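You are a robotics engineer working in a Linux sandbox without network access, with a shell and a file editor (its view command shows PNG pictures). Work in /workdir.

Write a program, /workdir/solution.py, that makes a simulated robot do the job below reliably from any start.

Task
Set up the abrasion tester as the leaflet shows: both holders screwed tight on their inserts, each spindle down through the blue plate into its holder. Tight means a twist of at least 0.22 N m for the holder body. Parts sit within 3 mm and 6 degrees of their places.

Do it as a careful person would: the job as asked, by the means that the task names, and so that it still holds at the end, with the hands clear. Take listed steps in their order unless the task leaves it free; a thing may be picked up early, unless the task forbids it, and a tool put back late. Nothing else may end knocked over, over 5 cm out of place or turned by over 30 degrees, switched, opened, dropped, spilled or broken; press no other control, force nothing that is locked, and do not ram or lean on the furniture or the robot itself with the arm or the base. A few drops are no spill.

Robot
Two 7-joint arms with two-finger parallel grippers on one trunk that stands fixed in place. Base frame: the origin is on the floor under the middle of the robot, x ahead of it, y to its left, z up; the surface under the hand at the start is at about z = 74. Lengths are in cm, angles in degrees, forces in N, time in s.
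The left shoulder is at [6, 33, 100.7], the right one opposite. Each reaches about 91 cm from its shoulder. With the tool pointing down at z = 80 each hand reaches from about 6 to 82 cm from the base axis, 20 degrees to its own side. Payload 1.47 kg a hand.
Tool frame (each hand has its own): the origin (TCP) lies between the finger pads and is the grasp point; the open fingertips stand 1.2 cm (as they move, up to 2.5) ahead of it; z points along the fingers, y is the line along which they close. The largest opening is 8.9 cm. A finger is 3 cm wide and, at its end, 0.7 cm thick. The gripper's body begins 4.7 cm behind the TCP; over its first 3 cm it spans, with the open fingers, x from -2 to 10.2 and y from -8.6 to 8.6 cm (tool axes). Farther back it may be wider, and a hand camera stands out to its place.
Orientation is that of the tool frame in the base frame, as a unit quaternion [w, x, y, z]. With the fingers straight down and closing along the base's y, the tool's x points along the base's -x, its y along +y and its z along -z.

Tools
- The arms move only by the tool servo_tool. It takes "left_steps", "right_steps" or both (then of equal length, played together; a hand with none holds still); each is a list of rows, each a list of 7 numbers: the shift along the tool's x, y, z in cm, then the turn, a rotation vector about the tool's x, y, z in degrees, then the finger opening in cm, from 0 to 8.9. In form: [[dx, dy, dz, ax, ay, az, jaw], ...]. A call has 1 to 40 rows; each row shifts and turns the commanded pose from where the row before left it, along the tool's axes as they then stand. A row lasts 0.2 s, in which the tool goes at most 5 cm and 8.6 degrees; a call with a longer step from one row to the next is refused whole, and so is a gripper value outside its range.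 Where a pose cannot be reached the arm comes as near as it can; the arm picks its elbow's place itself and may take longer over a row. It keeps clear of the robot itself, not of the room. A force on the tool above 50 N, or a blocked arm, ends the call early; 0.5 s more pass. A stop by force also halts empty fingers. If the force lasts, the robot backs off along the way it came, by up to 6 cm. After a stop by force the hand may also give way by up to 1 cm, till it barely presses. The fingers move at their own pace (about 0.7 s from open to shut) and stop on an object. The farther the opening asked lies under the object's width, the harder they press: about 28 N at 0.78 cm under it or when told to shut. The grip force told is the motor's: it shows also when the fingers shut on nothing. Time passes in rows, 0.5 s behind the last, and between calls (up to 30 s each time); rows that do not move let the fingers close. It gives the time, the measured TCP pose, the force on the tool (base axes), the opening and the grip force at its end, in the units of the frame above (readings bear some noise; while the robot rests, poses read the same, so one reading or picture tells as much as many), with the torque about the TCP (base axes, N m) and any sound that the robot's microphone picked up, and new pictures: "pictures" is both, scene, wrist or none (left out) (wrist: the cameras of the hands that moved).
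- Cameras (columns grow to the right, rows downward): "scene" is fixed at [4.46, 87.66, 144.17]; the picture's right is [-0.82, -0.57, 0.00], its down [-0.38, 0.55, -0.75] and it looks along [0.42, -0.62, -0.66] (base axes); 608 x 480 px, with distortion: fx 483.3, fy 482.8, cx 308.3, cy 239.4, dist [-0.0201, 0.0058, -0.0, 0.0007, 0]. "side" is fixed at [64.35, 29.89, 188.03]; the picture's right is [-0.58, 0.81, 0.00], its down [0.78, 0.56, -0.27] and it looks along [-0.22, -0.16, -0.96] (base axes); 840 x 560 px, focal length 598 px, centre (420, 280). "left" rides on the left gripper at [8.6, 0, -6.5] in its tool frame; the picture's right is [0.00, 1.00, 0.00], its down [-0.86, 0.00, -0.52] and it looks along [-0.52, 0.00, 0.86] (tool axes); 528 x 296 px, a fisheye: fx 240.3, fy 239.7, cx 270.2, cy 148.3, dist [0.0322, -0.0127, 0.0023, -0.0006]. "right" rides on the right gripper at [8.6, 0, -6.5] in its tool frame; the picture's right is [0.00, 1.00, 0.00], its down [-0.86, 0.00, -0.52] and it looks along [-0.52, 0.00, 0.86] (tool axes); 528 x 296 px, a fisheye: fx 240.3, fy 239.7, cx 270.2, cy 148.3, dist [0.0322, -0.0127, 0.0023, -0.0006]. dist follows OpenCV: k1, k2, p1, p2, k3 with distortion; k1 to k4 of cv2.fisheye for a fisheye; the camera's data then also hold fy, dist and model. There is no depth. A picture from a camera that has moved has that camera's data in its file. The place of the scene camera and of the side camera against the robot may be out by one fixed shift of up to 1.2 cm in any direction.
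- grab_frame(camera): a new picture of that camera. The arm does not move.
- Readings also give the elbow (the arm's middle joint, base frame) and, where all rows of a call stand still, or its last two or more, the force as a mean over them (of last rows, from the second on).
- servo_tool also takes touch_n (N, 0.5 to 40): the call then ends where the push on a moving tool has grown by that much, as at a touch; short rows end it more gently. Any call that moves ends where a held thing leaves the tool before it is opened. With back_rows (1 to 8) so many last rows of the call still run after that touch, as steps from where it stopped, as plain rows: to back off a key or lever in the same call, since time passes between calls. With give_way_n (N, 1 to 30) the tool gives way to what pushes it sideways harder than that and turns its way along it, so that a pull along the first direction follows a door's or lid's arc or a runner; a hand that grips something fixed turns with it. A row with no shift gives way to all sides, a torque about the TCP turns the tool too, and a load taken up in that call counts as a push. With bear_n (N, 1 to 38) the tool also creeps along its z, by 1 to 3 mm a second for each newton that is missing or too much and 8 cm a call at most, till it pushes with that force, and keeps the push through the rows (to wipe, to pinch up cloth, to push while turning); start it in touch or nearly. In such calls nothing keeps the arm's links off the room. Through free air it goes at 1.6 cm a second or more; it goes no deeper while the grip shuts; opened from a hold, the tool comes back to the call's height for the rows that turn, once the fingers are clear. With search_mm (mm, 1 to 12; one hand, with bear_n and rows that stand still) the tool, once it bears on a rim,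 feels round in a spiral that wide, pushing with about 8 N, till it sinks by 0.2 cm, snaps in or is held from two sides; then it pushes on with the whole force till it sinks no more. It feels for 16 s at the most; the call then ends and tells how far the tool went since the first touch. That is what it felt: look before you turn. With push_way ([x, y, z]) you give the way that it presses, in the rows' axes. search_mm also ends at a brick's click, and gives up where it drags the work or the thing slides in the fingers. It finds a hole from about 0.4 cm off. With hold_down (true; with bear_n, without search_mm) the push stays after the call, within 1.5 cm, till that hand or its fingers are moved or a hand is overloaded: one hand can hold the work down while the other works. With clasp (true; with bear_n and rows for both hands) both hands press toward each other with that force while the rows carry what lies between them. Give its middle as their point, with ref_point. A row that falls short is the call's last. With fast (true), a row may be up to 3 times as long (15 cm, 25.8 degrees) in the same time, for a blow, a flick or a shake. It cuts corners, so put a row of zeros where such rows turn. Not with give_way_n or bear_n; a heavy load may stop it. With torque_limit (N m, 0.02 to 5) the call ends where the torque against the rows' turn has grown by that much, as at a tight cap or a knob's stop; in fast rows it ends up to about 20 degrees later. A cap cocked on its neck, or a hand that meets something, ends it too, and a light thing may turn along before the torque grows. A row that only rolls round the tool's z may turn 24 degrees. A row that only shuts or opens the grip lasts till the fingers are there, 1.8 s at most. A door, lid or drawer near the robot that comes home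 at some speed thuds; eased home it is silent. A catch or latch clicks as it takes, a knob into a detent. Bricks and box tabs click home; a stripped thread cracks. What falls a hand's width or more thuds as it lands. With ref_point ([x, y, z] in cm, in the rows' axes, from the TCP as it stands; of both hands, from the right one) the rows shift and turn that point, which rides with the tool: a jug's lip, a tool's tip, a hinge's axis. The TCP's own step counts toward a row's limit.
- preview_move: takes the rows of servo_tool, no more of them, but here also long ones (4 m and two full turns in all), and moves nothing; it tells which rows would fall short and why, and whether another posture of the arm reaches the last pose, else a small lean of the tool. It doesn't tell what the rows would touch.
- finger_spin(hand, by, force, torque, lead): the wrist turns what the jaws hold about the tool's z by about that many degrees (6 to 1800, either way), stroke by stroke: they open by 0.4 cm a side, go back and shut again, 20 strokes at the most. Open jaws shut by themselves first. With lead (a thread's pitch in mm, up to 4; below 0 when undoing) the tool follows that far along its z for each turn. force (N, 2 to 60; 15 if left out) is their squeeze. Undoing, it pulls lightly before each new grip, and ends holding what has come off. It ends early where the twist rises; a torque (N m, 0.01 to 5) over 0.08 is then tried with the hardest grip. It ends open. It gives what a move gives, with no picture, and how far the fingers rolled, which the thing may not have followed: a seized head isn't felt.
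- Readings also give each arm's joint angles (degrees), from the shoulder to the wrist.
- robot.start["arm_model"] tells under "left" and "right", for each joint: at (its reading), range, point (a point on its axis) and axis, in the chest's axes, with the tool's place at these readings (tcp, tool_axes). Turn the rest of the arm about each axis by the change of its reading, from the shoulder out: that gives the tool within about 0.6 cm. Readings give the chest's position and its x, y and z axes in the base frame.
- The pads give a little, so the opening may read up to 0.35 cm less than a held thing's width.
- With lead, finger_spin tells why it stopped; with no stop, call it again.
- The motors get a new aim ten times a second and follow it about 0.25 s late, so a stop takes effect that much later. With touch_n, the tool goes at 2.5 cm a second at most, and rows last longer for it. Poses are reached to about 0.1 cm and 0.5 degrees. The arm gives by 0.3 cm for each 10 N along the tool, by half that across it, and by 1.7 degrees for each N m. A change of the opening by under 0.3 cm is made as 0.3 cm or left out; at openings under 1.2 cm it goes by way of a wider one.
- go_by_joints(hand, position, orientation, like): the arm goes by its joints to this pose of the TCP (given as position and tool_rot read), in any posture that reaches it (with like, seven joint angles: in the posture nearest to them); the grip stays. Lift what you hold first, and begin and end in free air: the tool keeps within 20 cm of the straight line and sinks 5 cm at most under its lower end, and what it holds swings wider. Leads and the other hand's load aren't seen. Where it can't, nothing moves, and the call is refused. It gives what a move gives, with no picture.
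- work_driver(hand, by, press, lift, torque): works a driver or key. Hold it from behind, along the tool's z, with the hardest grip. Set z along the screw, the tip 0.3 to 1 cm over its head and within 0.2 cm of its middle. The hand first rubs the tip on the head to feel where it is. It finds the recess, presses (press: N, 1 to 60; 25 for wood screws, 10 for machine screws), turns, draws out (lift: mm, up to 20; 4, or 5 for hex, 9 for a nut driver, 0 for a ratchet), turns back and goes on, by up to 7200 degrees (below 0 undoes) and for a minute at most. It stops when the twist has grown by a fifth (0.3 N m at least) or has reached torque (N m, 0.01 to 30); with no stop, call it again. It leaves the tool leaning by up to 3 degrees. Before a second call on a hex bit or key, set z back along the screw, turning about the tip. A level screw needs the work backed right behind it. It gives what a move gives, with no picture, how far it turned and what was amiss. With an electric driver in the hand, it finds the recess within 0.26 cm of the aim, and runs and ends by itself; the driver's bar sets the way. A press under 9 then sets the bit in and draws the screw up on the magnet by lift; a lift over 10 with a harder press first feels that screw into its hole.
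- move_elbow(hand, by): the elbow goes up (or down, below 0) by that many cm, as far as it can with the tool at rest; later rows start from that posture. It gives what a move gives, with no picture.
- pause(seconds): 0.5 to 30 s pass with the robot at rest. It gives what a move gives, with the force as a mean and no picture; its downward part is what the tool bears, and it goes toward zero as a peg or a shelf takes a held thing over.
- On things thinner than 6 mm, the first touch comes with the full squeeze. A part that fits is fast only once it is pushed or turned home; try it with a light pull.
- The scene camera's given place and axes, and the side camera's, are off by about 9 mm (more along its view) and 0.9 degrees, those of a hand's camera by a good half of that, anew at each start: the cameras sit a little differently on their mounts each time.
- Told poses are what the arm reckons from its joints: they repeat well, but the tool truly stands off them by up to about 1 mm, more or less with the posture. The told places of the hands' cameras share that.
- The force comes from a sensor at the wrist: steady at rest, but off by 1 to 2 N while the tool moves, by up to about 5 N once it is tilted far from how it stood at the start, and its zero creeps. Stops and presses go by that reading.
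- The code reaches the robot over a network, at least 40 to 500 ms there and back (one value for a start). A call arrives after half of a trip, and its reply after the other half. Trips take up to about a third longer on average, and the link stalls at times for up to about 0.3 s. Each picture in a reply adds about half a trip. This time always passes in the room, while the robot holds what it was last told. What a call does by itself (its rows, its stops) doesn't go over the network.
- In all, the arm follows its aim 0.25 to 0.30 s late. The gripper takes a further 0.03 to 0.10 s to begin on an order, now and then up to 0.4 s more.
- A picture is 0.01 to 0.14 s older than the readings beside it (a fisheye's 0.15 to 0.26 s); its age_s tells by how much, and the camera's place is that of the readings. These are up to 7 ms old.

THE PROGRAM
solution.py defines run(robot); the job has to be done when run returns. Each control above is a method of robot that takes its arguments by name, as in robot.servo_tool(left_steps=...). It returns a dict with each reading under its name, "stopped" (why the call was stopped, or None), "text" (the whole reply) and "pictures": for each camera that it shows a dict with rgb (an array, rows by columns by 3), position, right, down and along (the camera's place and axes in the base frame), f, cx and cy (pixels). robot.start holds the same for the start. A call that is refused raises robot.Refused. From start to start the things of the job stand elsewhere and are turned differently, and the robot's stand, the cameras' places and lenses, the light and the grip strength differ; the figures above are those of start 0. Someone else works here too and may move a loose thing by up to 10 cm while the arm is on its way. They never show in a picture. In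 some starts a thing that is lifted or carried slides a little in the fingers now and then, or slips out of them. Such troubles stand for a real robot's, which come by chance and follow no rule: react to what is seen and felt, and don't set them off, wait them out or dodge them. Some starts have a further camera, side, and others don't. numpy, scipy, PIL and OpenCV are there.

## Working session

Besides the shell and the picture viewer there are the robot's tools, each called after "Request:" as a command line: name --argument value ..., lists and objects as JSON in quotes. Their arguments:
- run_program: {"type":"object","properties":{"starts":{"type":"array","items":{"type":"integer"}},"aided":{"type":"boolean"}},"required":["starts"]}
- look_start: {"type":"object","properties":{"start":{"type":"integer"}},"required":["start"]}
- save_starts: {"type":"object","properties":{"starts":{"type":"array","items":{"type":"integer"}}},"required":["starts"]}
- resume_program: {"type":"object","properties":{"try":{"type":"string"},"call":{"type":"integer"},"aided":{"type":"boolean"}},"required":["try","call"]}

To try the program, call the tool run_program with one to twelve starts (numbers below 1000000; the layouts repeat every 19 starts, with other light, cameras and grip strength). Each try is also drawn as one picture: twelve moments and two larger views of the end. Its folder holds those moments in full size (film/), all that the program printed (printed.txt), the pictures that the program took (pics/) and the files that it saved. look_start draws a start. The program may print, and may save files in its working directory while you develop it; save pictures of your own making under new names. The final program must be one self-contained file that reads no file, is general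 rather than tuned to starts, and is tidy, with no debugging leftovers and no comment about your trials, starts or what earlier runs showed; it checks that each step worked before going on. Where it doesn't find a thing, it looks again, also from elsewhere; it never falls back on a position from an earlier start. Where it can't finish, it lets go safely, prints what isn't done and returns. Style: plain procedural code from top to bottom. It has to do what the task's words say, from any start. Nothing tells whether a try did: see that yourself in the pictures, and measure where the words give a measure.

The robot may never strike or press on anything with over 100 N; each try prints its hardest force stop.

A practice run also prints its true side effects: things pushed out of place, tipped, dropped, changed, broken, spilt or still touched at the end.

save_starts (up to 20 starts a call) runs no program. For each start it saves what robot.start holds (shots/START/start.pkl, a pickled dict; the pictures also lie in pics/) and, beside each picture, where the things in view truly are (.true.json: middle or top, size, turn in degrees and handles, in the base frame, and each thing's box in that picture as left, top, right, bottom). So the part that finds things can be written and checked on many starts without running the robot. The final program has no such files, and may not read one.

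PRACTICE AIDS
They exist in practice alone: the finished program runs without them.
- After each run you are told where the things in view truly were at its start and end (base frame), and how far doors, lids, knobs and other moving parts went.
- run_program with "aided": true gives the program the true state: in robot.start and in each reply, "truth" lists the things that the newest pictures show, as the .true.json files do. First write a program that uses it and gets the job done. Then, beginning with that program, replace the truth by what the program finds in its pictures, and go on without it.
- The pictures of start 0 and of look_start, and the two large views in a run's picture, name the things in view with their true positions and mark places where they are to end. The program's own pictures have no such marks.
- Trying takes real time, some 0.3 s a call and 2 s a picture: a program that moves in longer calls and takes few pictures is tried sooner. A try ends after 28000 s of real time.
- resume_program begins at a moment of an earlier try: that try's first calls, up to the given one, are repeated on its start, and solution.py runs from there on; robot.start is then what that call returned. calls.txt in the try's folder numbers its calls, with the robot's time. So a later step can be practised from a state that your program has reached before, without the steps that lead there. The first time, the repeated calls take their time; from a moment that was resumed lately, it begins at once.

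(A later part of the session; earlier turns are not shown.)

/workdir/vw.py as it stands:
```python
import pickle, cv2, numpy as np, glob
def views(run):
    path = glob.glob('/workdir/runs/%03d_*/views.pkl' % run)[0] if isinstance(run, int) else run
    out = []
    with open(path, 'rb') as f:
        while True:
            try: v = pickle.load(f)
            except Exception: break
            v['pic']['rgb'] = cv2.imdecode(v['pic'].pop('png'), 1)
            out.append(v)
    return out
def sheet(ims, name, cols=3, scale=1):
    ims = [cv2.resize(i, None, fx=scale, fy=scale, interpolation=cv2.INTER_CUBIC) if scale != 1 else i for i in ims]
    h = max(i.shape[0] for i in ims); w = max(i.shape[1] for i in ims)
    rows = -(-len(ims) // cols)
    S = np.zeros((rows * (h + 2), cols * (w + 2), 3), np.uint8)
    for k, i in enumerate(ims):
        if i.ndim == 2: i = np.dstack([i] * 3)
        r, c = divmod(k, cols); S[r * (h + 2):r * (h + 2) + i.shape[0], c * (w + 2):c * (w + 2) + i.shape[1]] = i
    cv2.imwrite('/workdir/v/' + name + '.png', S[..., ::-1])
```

```bash
cd /workdir; cat runs/032_start39/log.txt; echo; grep -n "push\|tighten" runs/033_start53/log.txt | tail -40 | cut -c1-260; cat runs/033_start53/out.txt; cat runs/034_start45/out.txt; tail -32 runs/034_start45/log.txt | cut -c1-260
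```

```text
129 311 l travel<park<take_turn 27 [ -35.66  -24.18  -17.36    0.12   -0.31 -111.34] jaw 8.0 -> [ 30.18  63.03 102.84] [51.4 -0. ] F [ 0.3 -0.6  0.5] T [ 0.1   0.03 -0.01] gap 8.04 [-46 -18  -4 125  -1  73   1] 
130 316 r travel<pick<run 22 [ 27.13 -59.03   6.42  10.59  19.89 -60.05] jaw 8.0 -> [ 80.67 -16.9  102.71] [10.  20.1] F [-0.6  0.6  0.1] T [-0.07 -0.07 -0.04] gap 8.0 [  6  60  31  24 -30  79   8] 
131 318 r travel<pick<run<<module><_run_code 1 [0 0 0 0 0 0] jaw 0.0 -> [ 80.67 -16.9  102.66] [10.  20.1] F [-0.5  0.5 -0.1] T [-0.05 -0.06 -0.04] gap 8.0 [  6  60  31  24 -30  79   8] 
132 322 r move<travel<pick 13 [-7.72 -0.09 21.23 -0.09 -0.12  0.  ] jaw 8.0 -> [ 80.72 -16.87  80.05] [ 9.8 20. ] F [0.1 0.3 0.1] T [-0.03  0.02 -0.02] gap 8.0 [ -4  62  30  62 -37  44  20] 
134 324 r move<pick<run 4 [-0.36 -0.13  0.92  0.16  0.01 -0.18] jaw 6.4 -> [ 80.68 -16.75  79.06] [10.2 20. ] F [ 0.1  0.6 -0.1] T [-0.07  0.02 -0.04] gap 6.4 [ -4  63  30  62 -37  43  19] 
135 326 r move<pick<run 6 [-0.75 -0.    2.06 -0.03  0.    0.25] jaw 6.4 -> [ 80.75 -16.78  78.36] [10.2 19.9] F [-0.3  0.5  0.1] T [-0.05 -0.02 -0.04] gap 6.4 [ -4  64  29  61 -37  42  19] stopped in row 5 (right hand): the force on the tool changed by as muc

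9:407 774 r nudge<push<run_down 4 [ 0.07 -0.06  0.11  0.05  0.07  0.  ] jaw 1.1 -> [32.93 23.16 84.44] [-160.8   -0.2] F [ 0.4 -0.2 10.9] T [-0.2  0.   0. ] gap 2.05 [  39   42   35   86  -26   61 -120] 
10:408 775 r nudge<push<run_down 4 [ 0.03 -0.05  0.07  0.04  0.12  0.  ] jaw 1.1 -> [32.92 23.14 84.44] [-160.8   -0.3] F [ 1.3  2.4 11.3] T [-0.18 -0.01  0.  ] gap 2.05 [  38   42   35   86  -26   60 -120] 
11:409 776 r nudge<push<run_down 4 [-0.02  0.01  0.05  0.15  0.14  0.  ] jaw 1.1 -> [32.93 23.15 84.44] [-160.8   -0.2] F [ 0.   0.3 13.5] T [-0.23  0.03  0.  ] gap 2.05 [  38   42   35   86  -26   60 -120] 
23:421 803 r nudge<push<run_down 4 [ 0.02 -0.03  0.49  0.03  0.18  0.  ] jaw 1.1 -> [32.9  23.17 84.37] [-160.7   -0.1] F [-1.3 -1.1  8.2] T [-0.15 -0.06  0.  ] gap 2.05 [  40   41   32   85  -24   60 -121] 
24:422 804 r nudge<push<run_down 4 [ 0.05 -0.06  0.19 -0.01  0.06  0.  ] jaw 1.1 -> [32.91 23.19 84.37] [-160.7   -0.1] F [-1.7 -2.5 11.1] T [-0.22 -0.03  0.  ] gap 2.05 [  40   41   32   85  -24   60 -121] 
25:423 806 r nudge<push<run_down 4 [ 0.09 -0.1   0.05 -0.01  0.06  0.  ] jaw 1.1 -> [32.89 23.16 84.37] [-160.7   -0.3] F [0.6 2.3 9.3] T [-0.17 -0.06  0.  ] gap 2.05 [  40   41   32   86  -24   60 -121] 
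26:424 807 r nudge<push<run_down 4 [ 0.   -0.02  0.14  0.09  0.13  0.  ] jaw 1.1 -> [32.89 23.15 84.37] [-160.8   -0.4] F [ 0.1  1.  12.4] T [-0.22 -0.05  0.  ] gap 2.05 [  40   41   32   86  -24   60 -121] 
38:436 834 r nudge<push<run_down 4 [-0.01 -0.03  0.5   0.07 -0.05  0.  ] jaw 1.1 -> [32.88 23.2  84.31] [-160.4   -0. ] F [-0.7 -0.8  8. ] T [-0.23  0.03  0.  ] gap 2.05 [  40   41   32   85  -24   60 -121] 
39:437 835 r nudge<push<run_down 4 [ 0.04 -0.08  0.21  0.11  0.02  0.  ] jaw 1.1 -> [32.88 23.21 84.31] [-160.4   -0. ] F [-1.2 -2.1 11. ] T [-0.27  0.02  0.  ] gap 2.05 [  40   41   32   85  -24   60 -121] 
40:438 837 r nudge<push<run_down 4 [ 0.06 -0.12  0.06  0.11  0.02  0.  ] jaw 1.1 -> [32.87 23.19 84.31] [-160.4   -0.2] F [-0.4  2.2  9.6] T [-0.22 -0.05  0.  ] gap 2.05 [  40   41   32   86  -24   60 -121] 
41:439 838 r nudge<push<run_down 4 [ 0.01 -0.04  0.13  0.22  0.1   0.  ] jaw 1.1 -> [32.87 23.19 84.31] [-160.3   -0.2] F [-1.   0.7 12.5] T [-0.15  0.01  0.  ] gap 2.05 [  40   41   32   86  -24   60 -121] 
53:451 864 r nudge<push<run_down 4 [0.01 0.01 0.5  0.1  0.08 0.  ] jaw 1.1 -> [32.92 23.1  84.23] [-160.7   -0.3] F [-1.1 -0.4  8.3] T [-0.24 -0.04  0.  ] gap 2.05 [  41   41   31   86  -23   59 -121] 
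54:452 866 r nudge<push<run_down 4 [ 0.04 -0.02  0.19  0.09  0.13  0.  ] jaw 1.1 -> [32.92 23.11 84.23] [-160.7   -0.3] F [-1.7 -1.8 11.4] T [-0.29 -0.03  0.01] gap 2.05 [  41   41   31   86  -23   59 -121] 
55:453 867 r nudge<push<run_down 4 [ 0.07 -0.05  0.05  0.09  0.13  0.  ] jaw 1.1 -> [32.93 23.12 84.23] [-160.8   -0.3] F [-0.8 -1.1 12.3] T [-0.25 -0.11  0.01] gap 2.05 [  41   41   31   86  -23   59 -121] 
56:454 868 r nudge<push<run_down 4 [ 0.04 -0.05  0.01  0.09  0.13  0.  ] jaw 1.1 -> [32.92 23.11 84.23] [-160.7   -0.4] F [ 0.1  1.7 10.9] T [-0.24 -0.11  0.01] gap 2.05 [  41   41   31   86  -23   59 -121] 
57:455 870 r nudge<push<run_down 4 [ 0.01 -0.    0.06  0.14  0.2   0.  ] jaw 1.1 -> [32.92 23.12 84.23] [-160.8   -0.2] F [ 0.4  2.  11.2] T [-0.07 -0.1   0.01] gap 2.05 [  41   41   31   86  -23   60 -121] 
58:456 871 r nudge<push<run_down 4 [-0.01  0.01  0.06  0.1   0.08  0.  ] jaw 1.1 -> [32.92 23.12 84.23] [-160.8   -0.2] F [ 0.   1.  12.8] T [-0.1  -0.08  0.01] gap 2.05 [  41   41   31   86  -23   60 -121] 
69:467 897 r nudge<push<run_down 4 [ 0.   -0.02  0.5  -0.05 -0.07  0.  ] jaw 1.1 -> [32.9  23.17 84.16] [-160.4    0.2] F [-1.4 -2.4  9.1] T [-0.24  0.02  0.  ] gap 2.05 [  42   41   29   85  -22   60 -123] 
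70:468 898 r nudge<push<run_down 4 [ 0.07 -0.09  0.16  0.02 -0.11  0.  ] jaw 1.1 -> [32.91 23.17 84.16] [-160.3   -0. ] F [-1.6 -0.7 11.1] T [-0.27  0.01  0.  ] gap 2.05 [  42   41   30   86  -22   60 -123] 
71:469 900 r nudge<push<run_down 4 [ 0.07 -0.06  0.07  0.06  0.01  0.  ] jaw 1.1 -> [32.9  23.17 84.16] [-160.4   -0.2] F [-0.7  0.6 10.5] T [-0.23 -0.05  0.01] gap 2.05 [  42   40   30   86  -22   59 -123] 
72:470 901 r nudge<push<run_down 4 [ 0.04 -0.05  0.1   0.1   0.08  0.  ] jaw 1.1 -> [32.89 23.16 84.16] [-160.4   -0.3] F [ 0.3  1.3 11.3] T [-0.23 -0.06  0.  ] gap 2.05 [  42   40   30   86  -22   59 -122] 
73:471 902 r nudge<push<run_down 4 [ 0.   -0.03  0.06  0.09  0.13  0.  ] jaw 1.1 -> [32.89 23.15 84.16] [-160.4   -0.3] F [-0.2  2.  12.3] T [-0.24 -0.06 -0.01] gap 2.05 [  42   40   30   86  -22   59 -122] 
74:472 904 r nudge<push<run_down 4 [-0.    0.01  0.02  0.15  0.14  0.  ] jaw 1.1 -> [32.9  23.15 84.17] [-160.4   -0.2] F [-0.1  1.8 12.1] T [-0.08 -0.09  0.  ] gap 2.05 [  42   40   30   86  -22   59 -123] 
79:477 919 r move<grip_neck<tighten 26 [  -0.01    0.01    0.06    0.69   -0.28 -184.77] jaw 3.6 -> [32.91 23.08 84.55] [114.6  -0.4] F [-0.5  0.8 -0.1] T [-0.14 -0.07  0.  ] gap 3.6 [ 55  37  13  86  -9  58 -45] 
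82:480 923 r grip_neck<tighten<screw_tight 3 [0. 0. 0. 0. 0. 0.] jaw 3.6 -> [32.91 23.13 83.97] [114.5   0.1] F [-0.3  0.5 -0.1] T [-0.08 -0.03  0.  ] gap 3.6 [ 55  38  13  86  -9  57 -45] 
83:481 924 r set_jaw<grip_neck<tighten 4 [0. 0. 0. 0. 0. 0.] jaw 1.1 -> [32.91 23.15 84.11] [114.4   0.1] F [0.1 0.5 2.5] T [-0.12 -0.04 -0.04] gap 2.08 [ 55  38  13  86  -9  58 -45] 
84:482 926 r nudge<push<tighten 4 [-0.02 -0.01  0.5  -0.11 -0.07  0.  ] jaw 1.1 -> [32.91 23.15 84.11] [114.5   0.2] F [-0.9 -0.8  8.5] T [-0.18 -0.02 -0.03] gap 2.08 [ 54  37  13  86  -9  57 -45] 
85:483 927 r nudge<push<tighten 4 [-0.04 -0.04  0.5  -0.06 -0.1   0.  ] jaw 1.1 -> [32.91 23.19 84.11] [114.5   0. ] F [-2.4 -4.  15.8] T [-0.31  0.1   0.01] gap 2.08 [ 55  38  13  86  -9  57 -45] 
86:484 929 r nudge<push<tighten 4 [-0.14 -0.15  0.5   0.13 -0.01  0.  ] jaw 1.1 -> [32.91 23.2  84.11] [114.5   0.2] F [-1.9 -3.4 21.3] T [-0.37  0.11  0.  ] gap 2.08 [ 55  37  13  87  -9  57 -45] 
87:485 930 r nudge<push<tighten 4 [-0.18 -0.18  0.5   0.22 -0.08  0.  ] jaw 1.1 -> [32.92 23.2  84.1 ] [114.4   0.6] F [-1.5 -1.5 26.5] T [-0.28  0.07  0.  ] gap 2.08 [ 54  37  13  87  -9  56 -45] 
88:486 932 r nudge<push<tighten 4 [-0.16 -0.17  0.5   0.27 -0.31  0.  ] jaw 1.1 -> [32.93 23.2  84.1 ] [114.4   0.8] F [-1.3 -0.2 31.8] T [-0.18  0.06 -0.02] gap 2.08 [ 54  37  13  87  -9  56 -45] 
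89:487 933 r nudge<push<tighten 4 [-0.15 -0.18  0.5   0.37 -0.38  0.  ] jaw 1.1 -> [32.93 23.22 84.1 ] [114.4   0.5] F [ 0.4  1.8 36.8] T [-0.16  0.03 -0.02] gap 2.08 [ 54  37  13  87  -9  56 -44] 
90:488 934 r nudge<push<tighten 4 [-0.1  -0.1   0.37  0.39 -0.25  0.  ] jaw 1.1 -> [32.93 23.22 84.09] [114.3   0.6] F [-0.1  1.2 41.8] T [-0.15  0.02 -0.03] gap 2.08 [ 54  37  13  87  -9  56 -44] 
91:489 936 r nudge<push<tighten 4 [-0.05 -0.06  0.14  0.35 -0.3   0.  ] jaw 1.1 -> [32.93 23.21 84.09] [114.3   0.6] F [ 0.7  1.6 42.7] T [-0.14  0.   -0.01] gap 2.08 [ 54  37  13  87  -9  56 -44] 
92:490 937 r nudge<push<tighten 4 [-0.04 -0.02  0.1   0.35 -0.3   0.  ] jaw 1.1 -> [32.93 23.23 84.08] [114.3   0.1] F [ 0.1  2.2 43.9] T [-0.09 -0.03 -0.03] gap 2.08 [ 55  38  13  86  -9  57 -44] 
93:491 942 r nudge<tighten<screw_tight 23 [ 0.  0.  0.  0.  0. 60.] jaw 1.1 -> [33.   23.23 84.06] [55.   0.2] F [ 0.1  0.6 43.8] T [-0.12 -0.06  0.14] gap 2.05 [63 37  2 86 -2 57 10] 
94:492 944 r nudge<tighten<screw_tight 4 [ 0.   0.   0.   0.   0.  -0.6] jaw 1.1 -> [33.   23.23 84.06] [54.9  0.2] F [ 0.2  0.7 43.7] T [-0.13 -0.04  0.03] gap 2.05 [63 37  2 86 -2 57 10] 
95:493 945 r nudge<tighten<screw_tight 23 [ 0.  0.  0.  0.  0. 30.] jaw 1.1 -> [32.94 23.1  84.06] [54.8  0.2] F [-0.8 -0.3  2.7] T [-0.23  0.03  0.  ] gap 2.05 [63 37  2 86 -2 57 11] stopped in row 2 (right hand): the torque grew by the amount asked; th
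96:494 947 r set_jaw<release_neck<tighten 4 [0. 0. 0. 0. 0. 0.] jaw 3.6 -> [33.05 23.21 84.01] [54.8  0.2] F [-0.2  1.  -0.3] T [-0.15 -0.03  0.  ] gap 3.6 [63 37  2 86 -2 57 11] 
97:495 948 r nudge<release_neck<tighten 4 [ 0.   0.  -0.5  0.   0.   0. ] jaw 3.6 -> [33.04 23.19 84.5 ] [54.8  0.2] F [-0.4  0.7 -0.2] T [-0.13 -0.05  0.  ] gap 3.6 [63 37  2 86 -2 57 11] 
399 761 ODD move_elbow None ['right hand out of reach, approached as far as the arm can: row 1']
399 761 move_elbow right [ 43.  37.  29.  82. -18.  66. -34.] [ 50.  35.  19.  83. -12.  64. -38.] 1.1s
400 761   see look_at_holder base [0.07 0.05 0.  ] sh 0.89 
400 761   see look_at_holder body [0.12 0.08 0.  ] sh 0.82 
495 948   tight True 0.06204583504008099
513 974   see look_at_holder base [0.04 0.06 0.  ] sh 0.87 
513 974   see look_at_holder body [0.16 0.01 0.  ] sh 0.78 
530 1001   see look_at_holder base [0.06 0.06 0.  ] sh 0.87 
530 1001   see look_at_holder body [0.1  0.05 0.  ] sh 0.78 
216 422 ODD move_elbow None ['right hand out of reach, approached as far as the arm can: row 1']
216 422 move_elbow right [-10. -23. -36. 125. -14.  74.  12.] [-24. -20. -24. 126.  -8.  73.   7.] 1.1s
217 424 go_by_joints right [-24. -20. -24. 126.  -8.  73.   7.] [-58. -18.   5. 126.   2.  73.  -2.] 1.5s
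219 429 ODD move_elbow None ['left hand out of reach, approached as far as the arm can: row 1']
219 429 move_elbow left [-15. -20.  37. 123.  12.  74.  34.] [ -1. -17.  24. 123.   7.  73.  38.] 1.2s
221 431   see look_at_holder base [ 0.05 -0.08  0.  ] sh 0.87 
221 431   see look_at_holder body [ 0.12 -0.02  0.  ] sh 0.87 
316 616   tight True 0.05204583504007587
336 645 ODD move_elbow None ['left hand out of reach, approached as far as the arm can: row 1']
336 645 move_elbow left [  2.  -8.  25. 138.   4.  49.  42.] [  2.  -8.  25. 138.   5.  49.  42.] 1.0s
337 645   see look_at_holder base [ 0.02 -0.08  0.  ] sh 0.86 
337 645   see look_at_holder body [ 0.05 -0.05  0.  ] sh 0.85 
305 597 l nudge<push<tighten 4 [ 0.01  0.    0.5  -0.08  0.1   0.  ] jaw 1.1 -> [41.61 14.65 84.1 ] [22.8 -0.2] F [-4.2  1.8 14.5] T [0.02 0.15 0.02] gap 2.04 [  2  -1  26 141   1  40  49] 
306 598 l nudge<push<tighten 4 [-0.09 -0.11  0.5  -0.08  0.1   0.  ] jaw 1.1 -> [41.62 14.64 84.1 ] [22.8  0.2] F [-6.   2.5 24. ] T [0.13 0.23 0.02] gap 2.04 [  2  -1  26 141   1  40  50] 
307 600 l nudge<push<tighten 4 [-0.17 -0.2   0.5  -0.03 -0.12  0.  ] jaw 1.1 -> [41.63 14.63 84.09] [22.8  0.5] F [-4.9  2.4 32.3] T [0.16 0.24 0.01] gap 2.04 [  2  -2  26 142   1  39  50] 
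308 601 l nudge<push<tighten 4 [-0.19 -0.25  0.5   0.11 -0.27  0.  ] jaw 1.1 -> [41.64 14.63 84.08] [22.7  0.9] F [-4.6  0.6 40.2] T [0.21 0.25 0.02] gap 2.04 [  2  -2  26 142   1  39  50] 
309 603 l nudge<push<tighten 4 [-0.17 -0.17  0.22  0.2  -0.43  0.  ] jaw 1.1 -> [41.65 14.64 84.08] [23.1  0.9] F [-1.5 -0.6 41.8] T [ 0.18  0.09 -0.02] gap 2.04 [  2  -2  26 142   1  38  50] 
310 604 l nudge<push<tighten 4 [-0.1  -0.09  0.16  0.33 -0.46  0.  ] jaw 1.1 -> [41.66 14.65 84.08] [23.   0.7] F [-0.7 -1.  42.8] T [0.13 0.03 0.02] gap 2.04 [  2  -2  26 142   1  38  49] 
311 605 l nudge<push<tighten 4 [-0.08 -0.05  0.1   0.36 -0.34  0.  ] jaw 1.1 -> [41.67 14.64 84.07] [23.   0.4] F [ 1.1  0.  45.8] T [ 0.05 -0.08  0.03] gap 2.04 [  2  -2  26 142   1  39  50] 
312 611 l nudge<tighten<screw_tight 23 [ 0.  0.  0.  0.  0. 60.] jaw 1.1 -> [41.62 14.63 84.05] [-36.6   0.5] F [-0.2 -1.4 45. ] T [-0.04  0.14  0.16] gap 2.04 [  1  -2  26 142   1  39 -10] 
313 612 l nudge<tighten<screw_tight 4 [ 0.   0.   0.   0.   0.  -0.6] jaw 1.1 -> [41.64 14.62 84.05] [-36.4   0.1] F [-0.5 -1.4 44.9] T [ 0.01 -0.01 -0.04] gap 2.04 [  1  -1  26 142   1  40 -10] 
314 613 l nudge<tighten<screw_tight 23 [ 0.  0.  0.  0.  0. 30.] jaw 1.1 -> [41.59 14.68 84.09] [-36.8   0.1] F [-0.9  0.8  3.5] T [0.03 0.06 0.03] gap 2.04 [  2  -2  26 142   1  40 -10] stopped in row 2 (left hand): the torque grew by the amount asked; the
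315 615 l set_jaw<release_neck<tighten 4 [0. 0. 0. 0. 0. 0.] jaw 3.6 -> [41.6  14.69 84.09] [-36.8   0.3] F [0.4 0.  0.4] T [-0.01  0.06  0.01] gap 3.6 [  2  -2  26 142   1  40 -11] 
316 616 l nudge<release_neck<tighten 4 [ 0.   0.  -0.5  0.   0.   0. ] jaw 3.6 -> [41.72 14.66 84.51] [-36.8   0.3] F [ 0.2 -0.1  0.3] T [0.01 0.03 0.02] gap 3.6 [  2  -2  26 141   2  40 -11] 
317 618 l move<grip_neck<screw_tight 6 [-0.11  0.08  0.01 -0.04 -0.26 35.37] jaw 3.6 -> [41.58 14.69 84.48] [-72.    0.3] F [0.1 0.1 0.4] T [-0.02  0.01  0.01] gap 3.6 [  3  -2  24 142   2  40 -46] 
318 619 l move<settle<grip_neck 2 [-0.   -0.    0.48  0.05 -0.32  0.19] jaw 3.6 -> [41.57 14.68 84.05] [-71.9  -0.4] F [ 0.2 -0.2  0.4] T [0.02 0.02 0.01] gap 3.6 [  3  -1  25 141   0  40 -45] 
319 620 l move<settle<grip_neck 2 [-0.01 -0.02  0.05  0.02  0.41  0.35] jaw 3.6 -> [41.54 14.7  84.03] [-72.4   0.3] F [ 0.3 -0.1  0.3] T [0.01 0.03 0.01] gap 3.6 [  3  -2  24 142   1  39 -46] 
320 621 l move<settle<grip_neck 2 [ 0.02 -0.04  0.03  0.05 -0.32 -0.23] jaw 3.6 -> [41.64 14.64 83.94] [-72.4  -0.4] F [ 0.1 -0.1  0.5] T [0.01 0.   0.02] gap 3.6 [  3  -1  25 141   0  40 -45] 
321 622 l move<settle<grip_neck 2 [-0.07  0.04 -0.06  0.02  0.41 -0.23] jaw 3.6 -> [41.57 14.81 84.02] [-71.9   0.3] F [-0.2 -0.1  0.4] T [ 0.   -0.03  0.01] gap 3.6 [  3  -2  24 142   1  39 -46] 
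322 624 l grip_neck<screw_tight<run<<module> 3 [0. 0. 0. 0. 0. 0.] jaw 3.6 -> [41.58 14.8  84.03] [-71.9   0.3] F [-0.1 -0.1  0.3] T [ 0.   -0.02  0.02] gap 3.6 [  3  -2  24 142   1  40 -46] 
323 625 l set_jaw<grip_neck<screw_tight<run 4 [0. 0. 0. 0. 0. 0.] jaw 1.1 -> [41.6  14.8  84.05] [-71.9   0.3] F [ 1.  -0.2  0.9] T [ 0.03 -0.02  0.01] gap 2.12 [  3  -2  24 142   1  39 -46] 
324 627 l set_jaw<release_neck<screw_tight<run 4 [0. 0. 0. 0. 0. 0.] jaw 3.6 -> [41.56 14.8  84.03] [-71.9   0.3] F [ 0.3 -0.2  0.4] T [0.02 0.03 0.02] gap 3.6 [  3  -2  24 142   1  39 -46] 
325 628 l nudge<release_neck<screw_tight<run 4 [ 0.  -0.  -0.5  0.   0.   0. ] jaw 3.6 -> [41.53 14.69 84.58] [-71.9   0.3] F [ 0.2 -0.2  0.4] T [0.02 0.02 0.01] gap 3.6 [  3  -2  24 142   2  40 -46] 
326 632 l move<grip_neck<screw_tight 13 [  0.04  -0.03   0.08   0.16  -0.35 -89.65] jaw 3.6 -> [41.52 14.78 84.43] [17.5 -0.1] F [0.2 0.  0.4] T [-0.01  0.02  0.01] gap 3.6 [  1  -2  26 142   2  41  43] 
327 632 l move<settle<grip_neck 2 [ 0.03  0.1   0.43 -0.02  0.11 -0.3 ] jaw 3.6 -> [41.58 14.62 83.98] [17.9 -0.1] F [ 0.1 -0.2  0.4] T [0.02 0.01 0.02] gap 3.6 [  1  -1  26 142   1  40  44] 
328 634 l move<settle<grip_neck 2 [ 0.03 -0.07 -0.02 -0.02  0.11  0.15] jaw 3.6 -> [41.65 14.75 83.99] [18.1 -0.1] F [-0.1 -0.2  0.2] T [ 0.02 -0.02  0.02] gap 3.6 [  1  -1  26 142   1  40  44] 
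329 635 l move<settle<grip_neck 2 [-0.08  0.03 -0.01 -0.02  0.11  0.26] jaw 3.6 -> [41.52 14.72 83.97] [17.4  0.2] F [ 0.1 -0.2  0.5] T [0.02 0.   0.02] gap 3.6 [  1  -1  26 142   0  40  45] 
330 636 l move<settle<grip_neck 2 [ 0.05  0.04 -0.03 -0.44 -0.18 -0.41] jaw 3.6 -> [41.61 14.7  84.05] [17.9  0.3] F [ 0.1 -0.2  0.2] T [0.03 0.01 0.01] gap 3.6 [  1  -2  26 142   1  39  44] 
331 637 l grip_neck<screw_tight<run<<module> 3 [0. 0. 0. 0. 0. 0.] jaw 3.6 -> [41.61 14.69 84.05] [17.9  0.3] F [ 0.1 -0.1  0.4] T [0.   0.   0.02] gap 3.6 [  1  -2  26 142   1  39  44] 
332 639 l set_jaw<grip_neck<screw_tight<run 4 [0. 0. 0. 0. 0. 0.] jaw 1.1 -> [41.62 14.68 84.06] [17.9  0.3] F [ 0.7 -0.6  0.4] T [0.   0.02 0.01] gap 2.12 [  1  -2  26 142   1  39  44] 
333 640 l set_jaw<release_neck<screw_tight<run 4 [0. 0. 0. 0. 0. 0.] jaw 3.6 -> [41.61 14.68 84.  ] [17.9  0.3] F [0.  0.1 0.2] T [-0.02 -0.01  0.01] gap 3.6 [  1  -2  26 142   1  39  44] 
334 642 l nudge<release_neck<screw_tight<run 4 [ 0.   0.  -0.5  0.   0.   0. ] jaw 3.6 -> [41.62 14.68 84.54] [17.9  0.3] F [0.1 0.3 0.1] T [-0.05  0.01  0.01] gap 3.6 [  1  -2  26 142   2  40  44] 
335 644 l travel<look_at_holder<screw_tight 7 [-0.01 -0.   -4.46  0.28 -0.3   0.15] jaw 8.0 -> [41.57 14.67 88.99] [17.9 -0. ] F [0.3 0.  0.2] T [0.   0.03 0.01] gap 7.96 [  2  -8  25 138   4  49  42] 
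336 645 l travel<look_at_holder<screw_tight<run<<module> 1 [0 0 0 0 0 0] jaw 0.0 -> [41.56 14.68 88.99] [17.9 -0. ] F [ 0.3 -0.2  0.2] T [0.03 0.03 0.02] gap 7.96 [  2  -8  25 138   5  49  42] 
```

View /workdir/runs/032_start39/film.png

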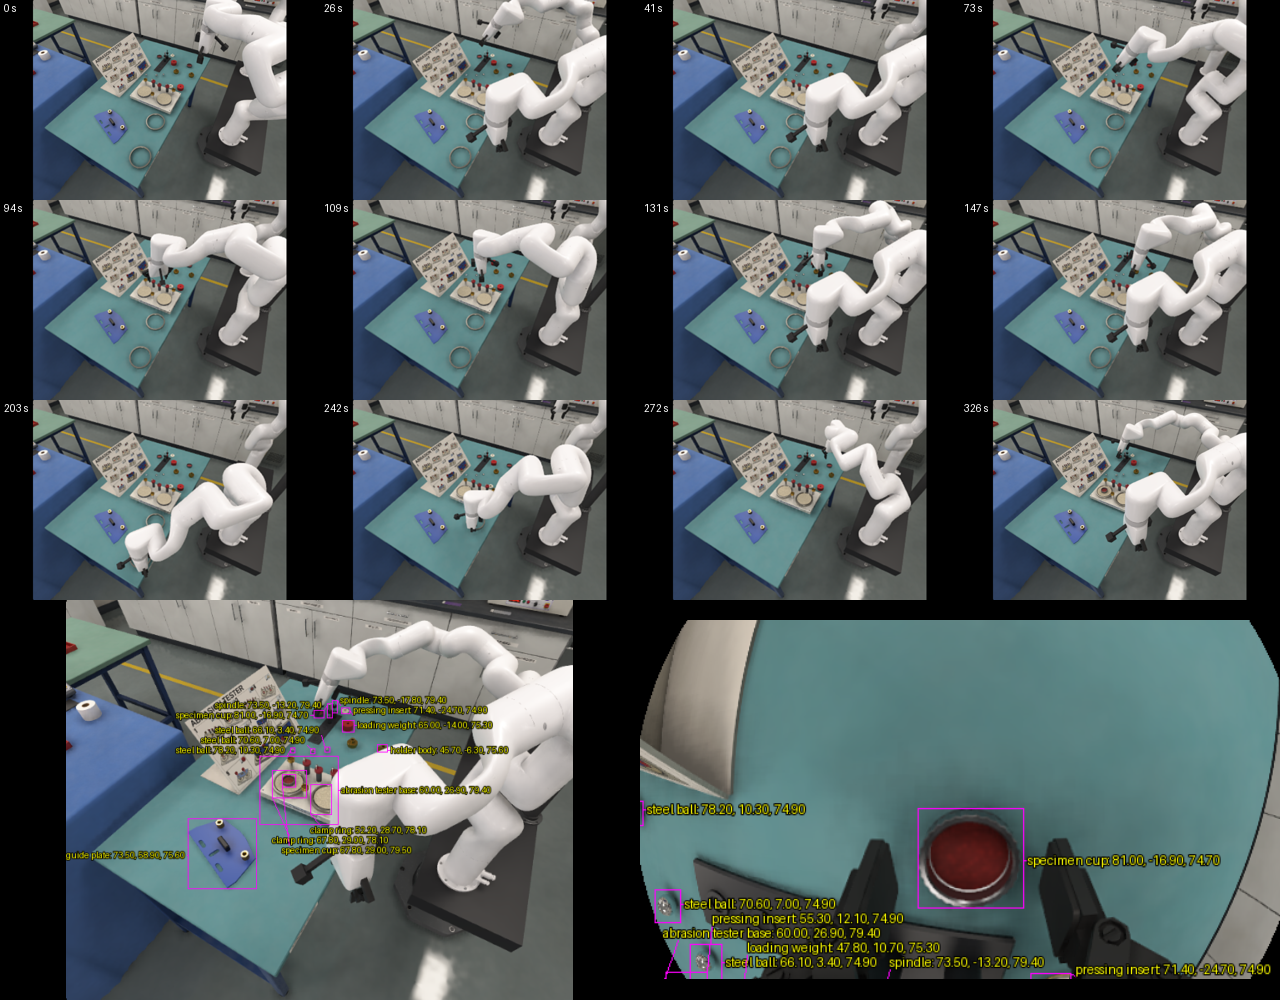

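```bash
cd /workdir; grep -h "LANDED" runs/031_*/out.txt | awk '{k=$4; for(i=1;i<=NF;i++) if($i=="tilt") t=$(i+1); z=$(NF-4); printf "%s:%d@%s/%s\n",k,t,z,$NF}' | sort | tr -d ']' | tr '\n' ' '; echo; grep -h "MOVED" runs/031_*/out.txt | cut -d' ' -f3- | awk '{print}' | grep -E "(78\.1|82\.6|85\.2)\] \[" | head -20; cat dev.py
```

```text
ball:11@79.7/11.7 ball:19@78.3/2.3 ball:28@78.3/2.2 ball:38@74.9/1.7 ball:63@74.9/1.1 ball:69@74.9/23.6 ball:86@74.9/37.5 body:0@75.6/1.1 body:0@75.6/5.4 body:0@80.5/2.3 body:0@81.8/0.1 body:180@80.5/4.1 body:50@84.1/6.2 body:9@80.7/4.1 cup:0@74.7/6.8 cup:0@79.5/0.2 cup:0@79.5/1.9 cup:0@79.5/2.5 cup:0@79.5/2.8 cup:0@79.5/5.6 cup:180@74.7/11.9 cup:180@74.7/15.9 cup:59@76.4/4.6 cup:68@76.5/5.4 cup:80@81.1/1.8 cup:90@76.4/3.0 cup:90@76.4/7.2 insert:0@74.9/4.5 insert:0@78.3/5.5 insert:0@79.7/0.2 insert:0@79.7/2.6 insert:0@79.7/4.0 insert:0@79.7/4.7 insert:0@79.7/4.9 insert:135@75.0/11.3 insert:135@75.0/11.5 plate:15@85.6/3.3 plate:19@85.5/1.8 plate:23@84.7/5.8 plate:25@80.1/6.7 plate:9@77.5/5.4 ring:0@78.1/5.4 ring:13@77.3/11.5 ring:15@79.6/4.1 ring:15@79.7/6.3 ring:16@79.7/5.0 ring:24@77.1/4.0 ring:27@77.3/1.6 ring:9@75.7/0.9 spindle:42@77.8/1.7 spindle:52@87.3/2.2 spindle:84@74.9/20.4 spindle:84@75.0/10.6 spindle:84@75.0/11.9 spindle:84@75.0/12.9 spindle:84@75.0/17.4 spindle:84@75.0/21.3 spindle:84@75.0/23.6 spindle:84@75.0/3.1 spindle:84@75.0/8.1 spindle:84@75.0/9.7 spindle:84@79.8/3.6 spindle:84@85.0/1.6 spindle:90@79.8/1.4 weight:0@1.3/25.6 weight:0@75.3/13.4 weight:0@75.3/3.2 weight:0@75.3/3.5 weight:0@78.7/4.7 weight:0@85.4/4.8 weight:0@85.4/5.3 weight:20@79.5/3.2 weight:90@2.5/170.7 weight:90@76.4/22.4 weight:90@76.5/20.8 weight:90@86.6/9.0 weight:93@86.5/3.7 
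MOVED guide plate [44.6, 26.0, 85.2] [44.6, 26.2, 85.2] 0
from vw import *
import itertools, time
from scipy.spatial.transform import Rotation
exec(open('/workdir/motion.py').read() + open('/workdir/vision.py').read())
NAMES = {'clamp ring': 'ring', 'specimen cup': 'cup', 'pressing insert': 'insert', 'holder body': 'body', 'steel ball': 'ball',
         'guide plate': 'plate', 'spindle': 'spindle', 'loading weight': 'weight', 'abrasion tester base': 'base', 'spindle stand': 'stand', 'leaflet': 'leaflet'}
def conv(t):
    return dict(kind=NAMES[t['name']], at=np.array([*t['centre'][:2], t['foot_top_z'][0]], float), yaw=float(t['yaw']), tilt=t['tilt'], centre=np.array(t['centre']))
def mk(v):
    w = {k: (np.array(x) if isinstance(x, list) else x) for k, x in v['pic'].items()}
    w.update({k: x for k, x in v.items() if k not in ('pic', 'truth')})
    w.update(tool=(v['pos'], Rotation.from_quat(v['quat'])), truth=[conv(t) for t in v['truth'] or []])
    return w
def open_run(f, n=None):
    V = [mk(v) for v in views(f)[:n]]
    state.update(correction={h: np.zeros(6) for h in HANDS}, things=[])
    state['bench tint'] = {h: bench_tint([v for v in V[:8] if v['hand'] == h]) for h in HANDS}
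    return V
def prep(V):
    for v in V: v['clear'] = clear_pixels(v); v['colours'] = colours(v)
FS = sorted(glob.glob('/workdir/runs/02[234]*/views.pkl'))
def overlay(v, edges, sc=3, pad=15, reach=2, box=None):
    im = cv2.resize(v['rgb'], None, fx=sc, fy=sc, interpolation=cv2.INTER_CUBIC)
    uv = project(v, edges[:, 0]); u = (uv + .5) * sc - .5
    px, n, ok = nearest_edges(v, edges, reach, None)
    for a, b, o in zip(u, (px + .5) * sc - .5, ok):
        cv2.circle(im, tuple(np.round(a).astype(int)), 1, (0, 255, 0) if o else (255, 0, 255), -1)
    if box: 
        c = u.mean(0); lo = np.clip(c - box * sc, 0, None).astype(int); hi = (c + box * sc).astype(int)
    else: lo = np.clip(u.min(0) - pad * sc, 0, None).astype(int); hi = (u.max(0) + pad * sc).astype(int)
    return im[lo[1]:hi[1], lo[0]:hi[0]]
def put(edges, t): return about_z(t['yaw']).apply(edges.reshape(-1, 3)).reshape(-1, 2, 3) + t['at']
def load25(s):
    f = '/workdir/runs/025_start%d/views.pkl' % s
    V = [mk(v) for v in views(f)]
    b, c, tint = pickle.load(open('/workdir/cal25.pkl', 'rb'))[f]
    state.update(correction=c, things=[b], base=b); state['bench tint'] = tint
    return V
def zoom(v, p, h=40, sc=5, edges=None):
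    u = project(v, np.array([p], float))[0].round().astype(int)
    im = cv2.copyMakeBorder(v['rgb'], h, h, h, h, cv2.BORDER_CONSTANT)
    im = cv2.resize(im[u[1]:u[1] + 2 * h, u[0]:u[0] + 2 * h], None, fx=sc, fy=sc, interpolation=cv2.INTER_CUBIC)
    if edges is not None:
        for a in (project(v, edges[:, 0]) - u + h + .5) * sc - .5: cv2.circle(im, tuple(np.round(a).astype(int)), 1, (0, 255, 0), -1)
    return im
def true_of(v, kind=None):
    kind = kind or v['kind']
    at = v['at'] if 'at' in v else v['tool'][0] + v['tool'][1].apply(v['in_tool'])
    t = dict(min([t for t in v['truth'] if t['kind'] == kind], key=lambda t: np.linalg.norm(t['at'] - at)))
    return t if np.linalg.norm(t['at'] - at) < 2.5 else None
```

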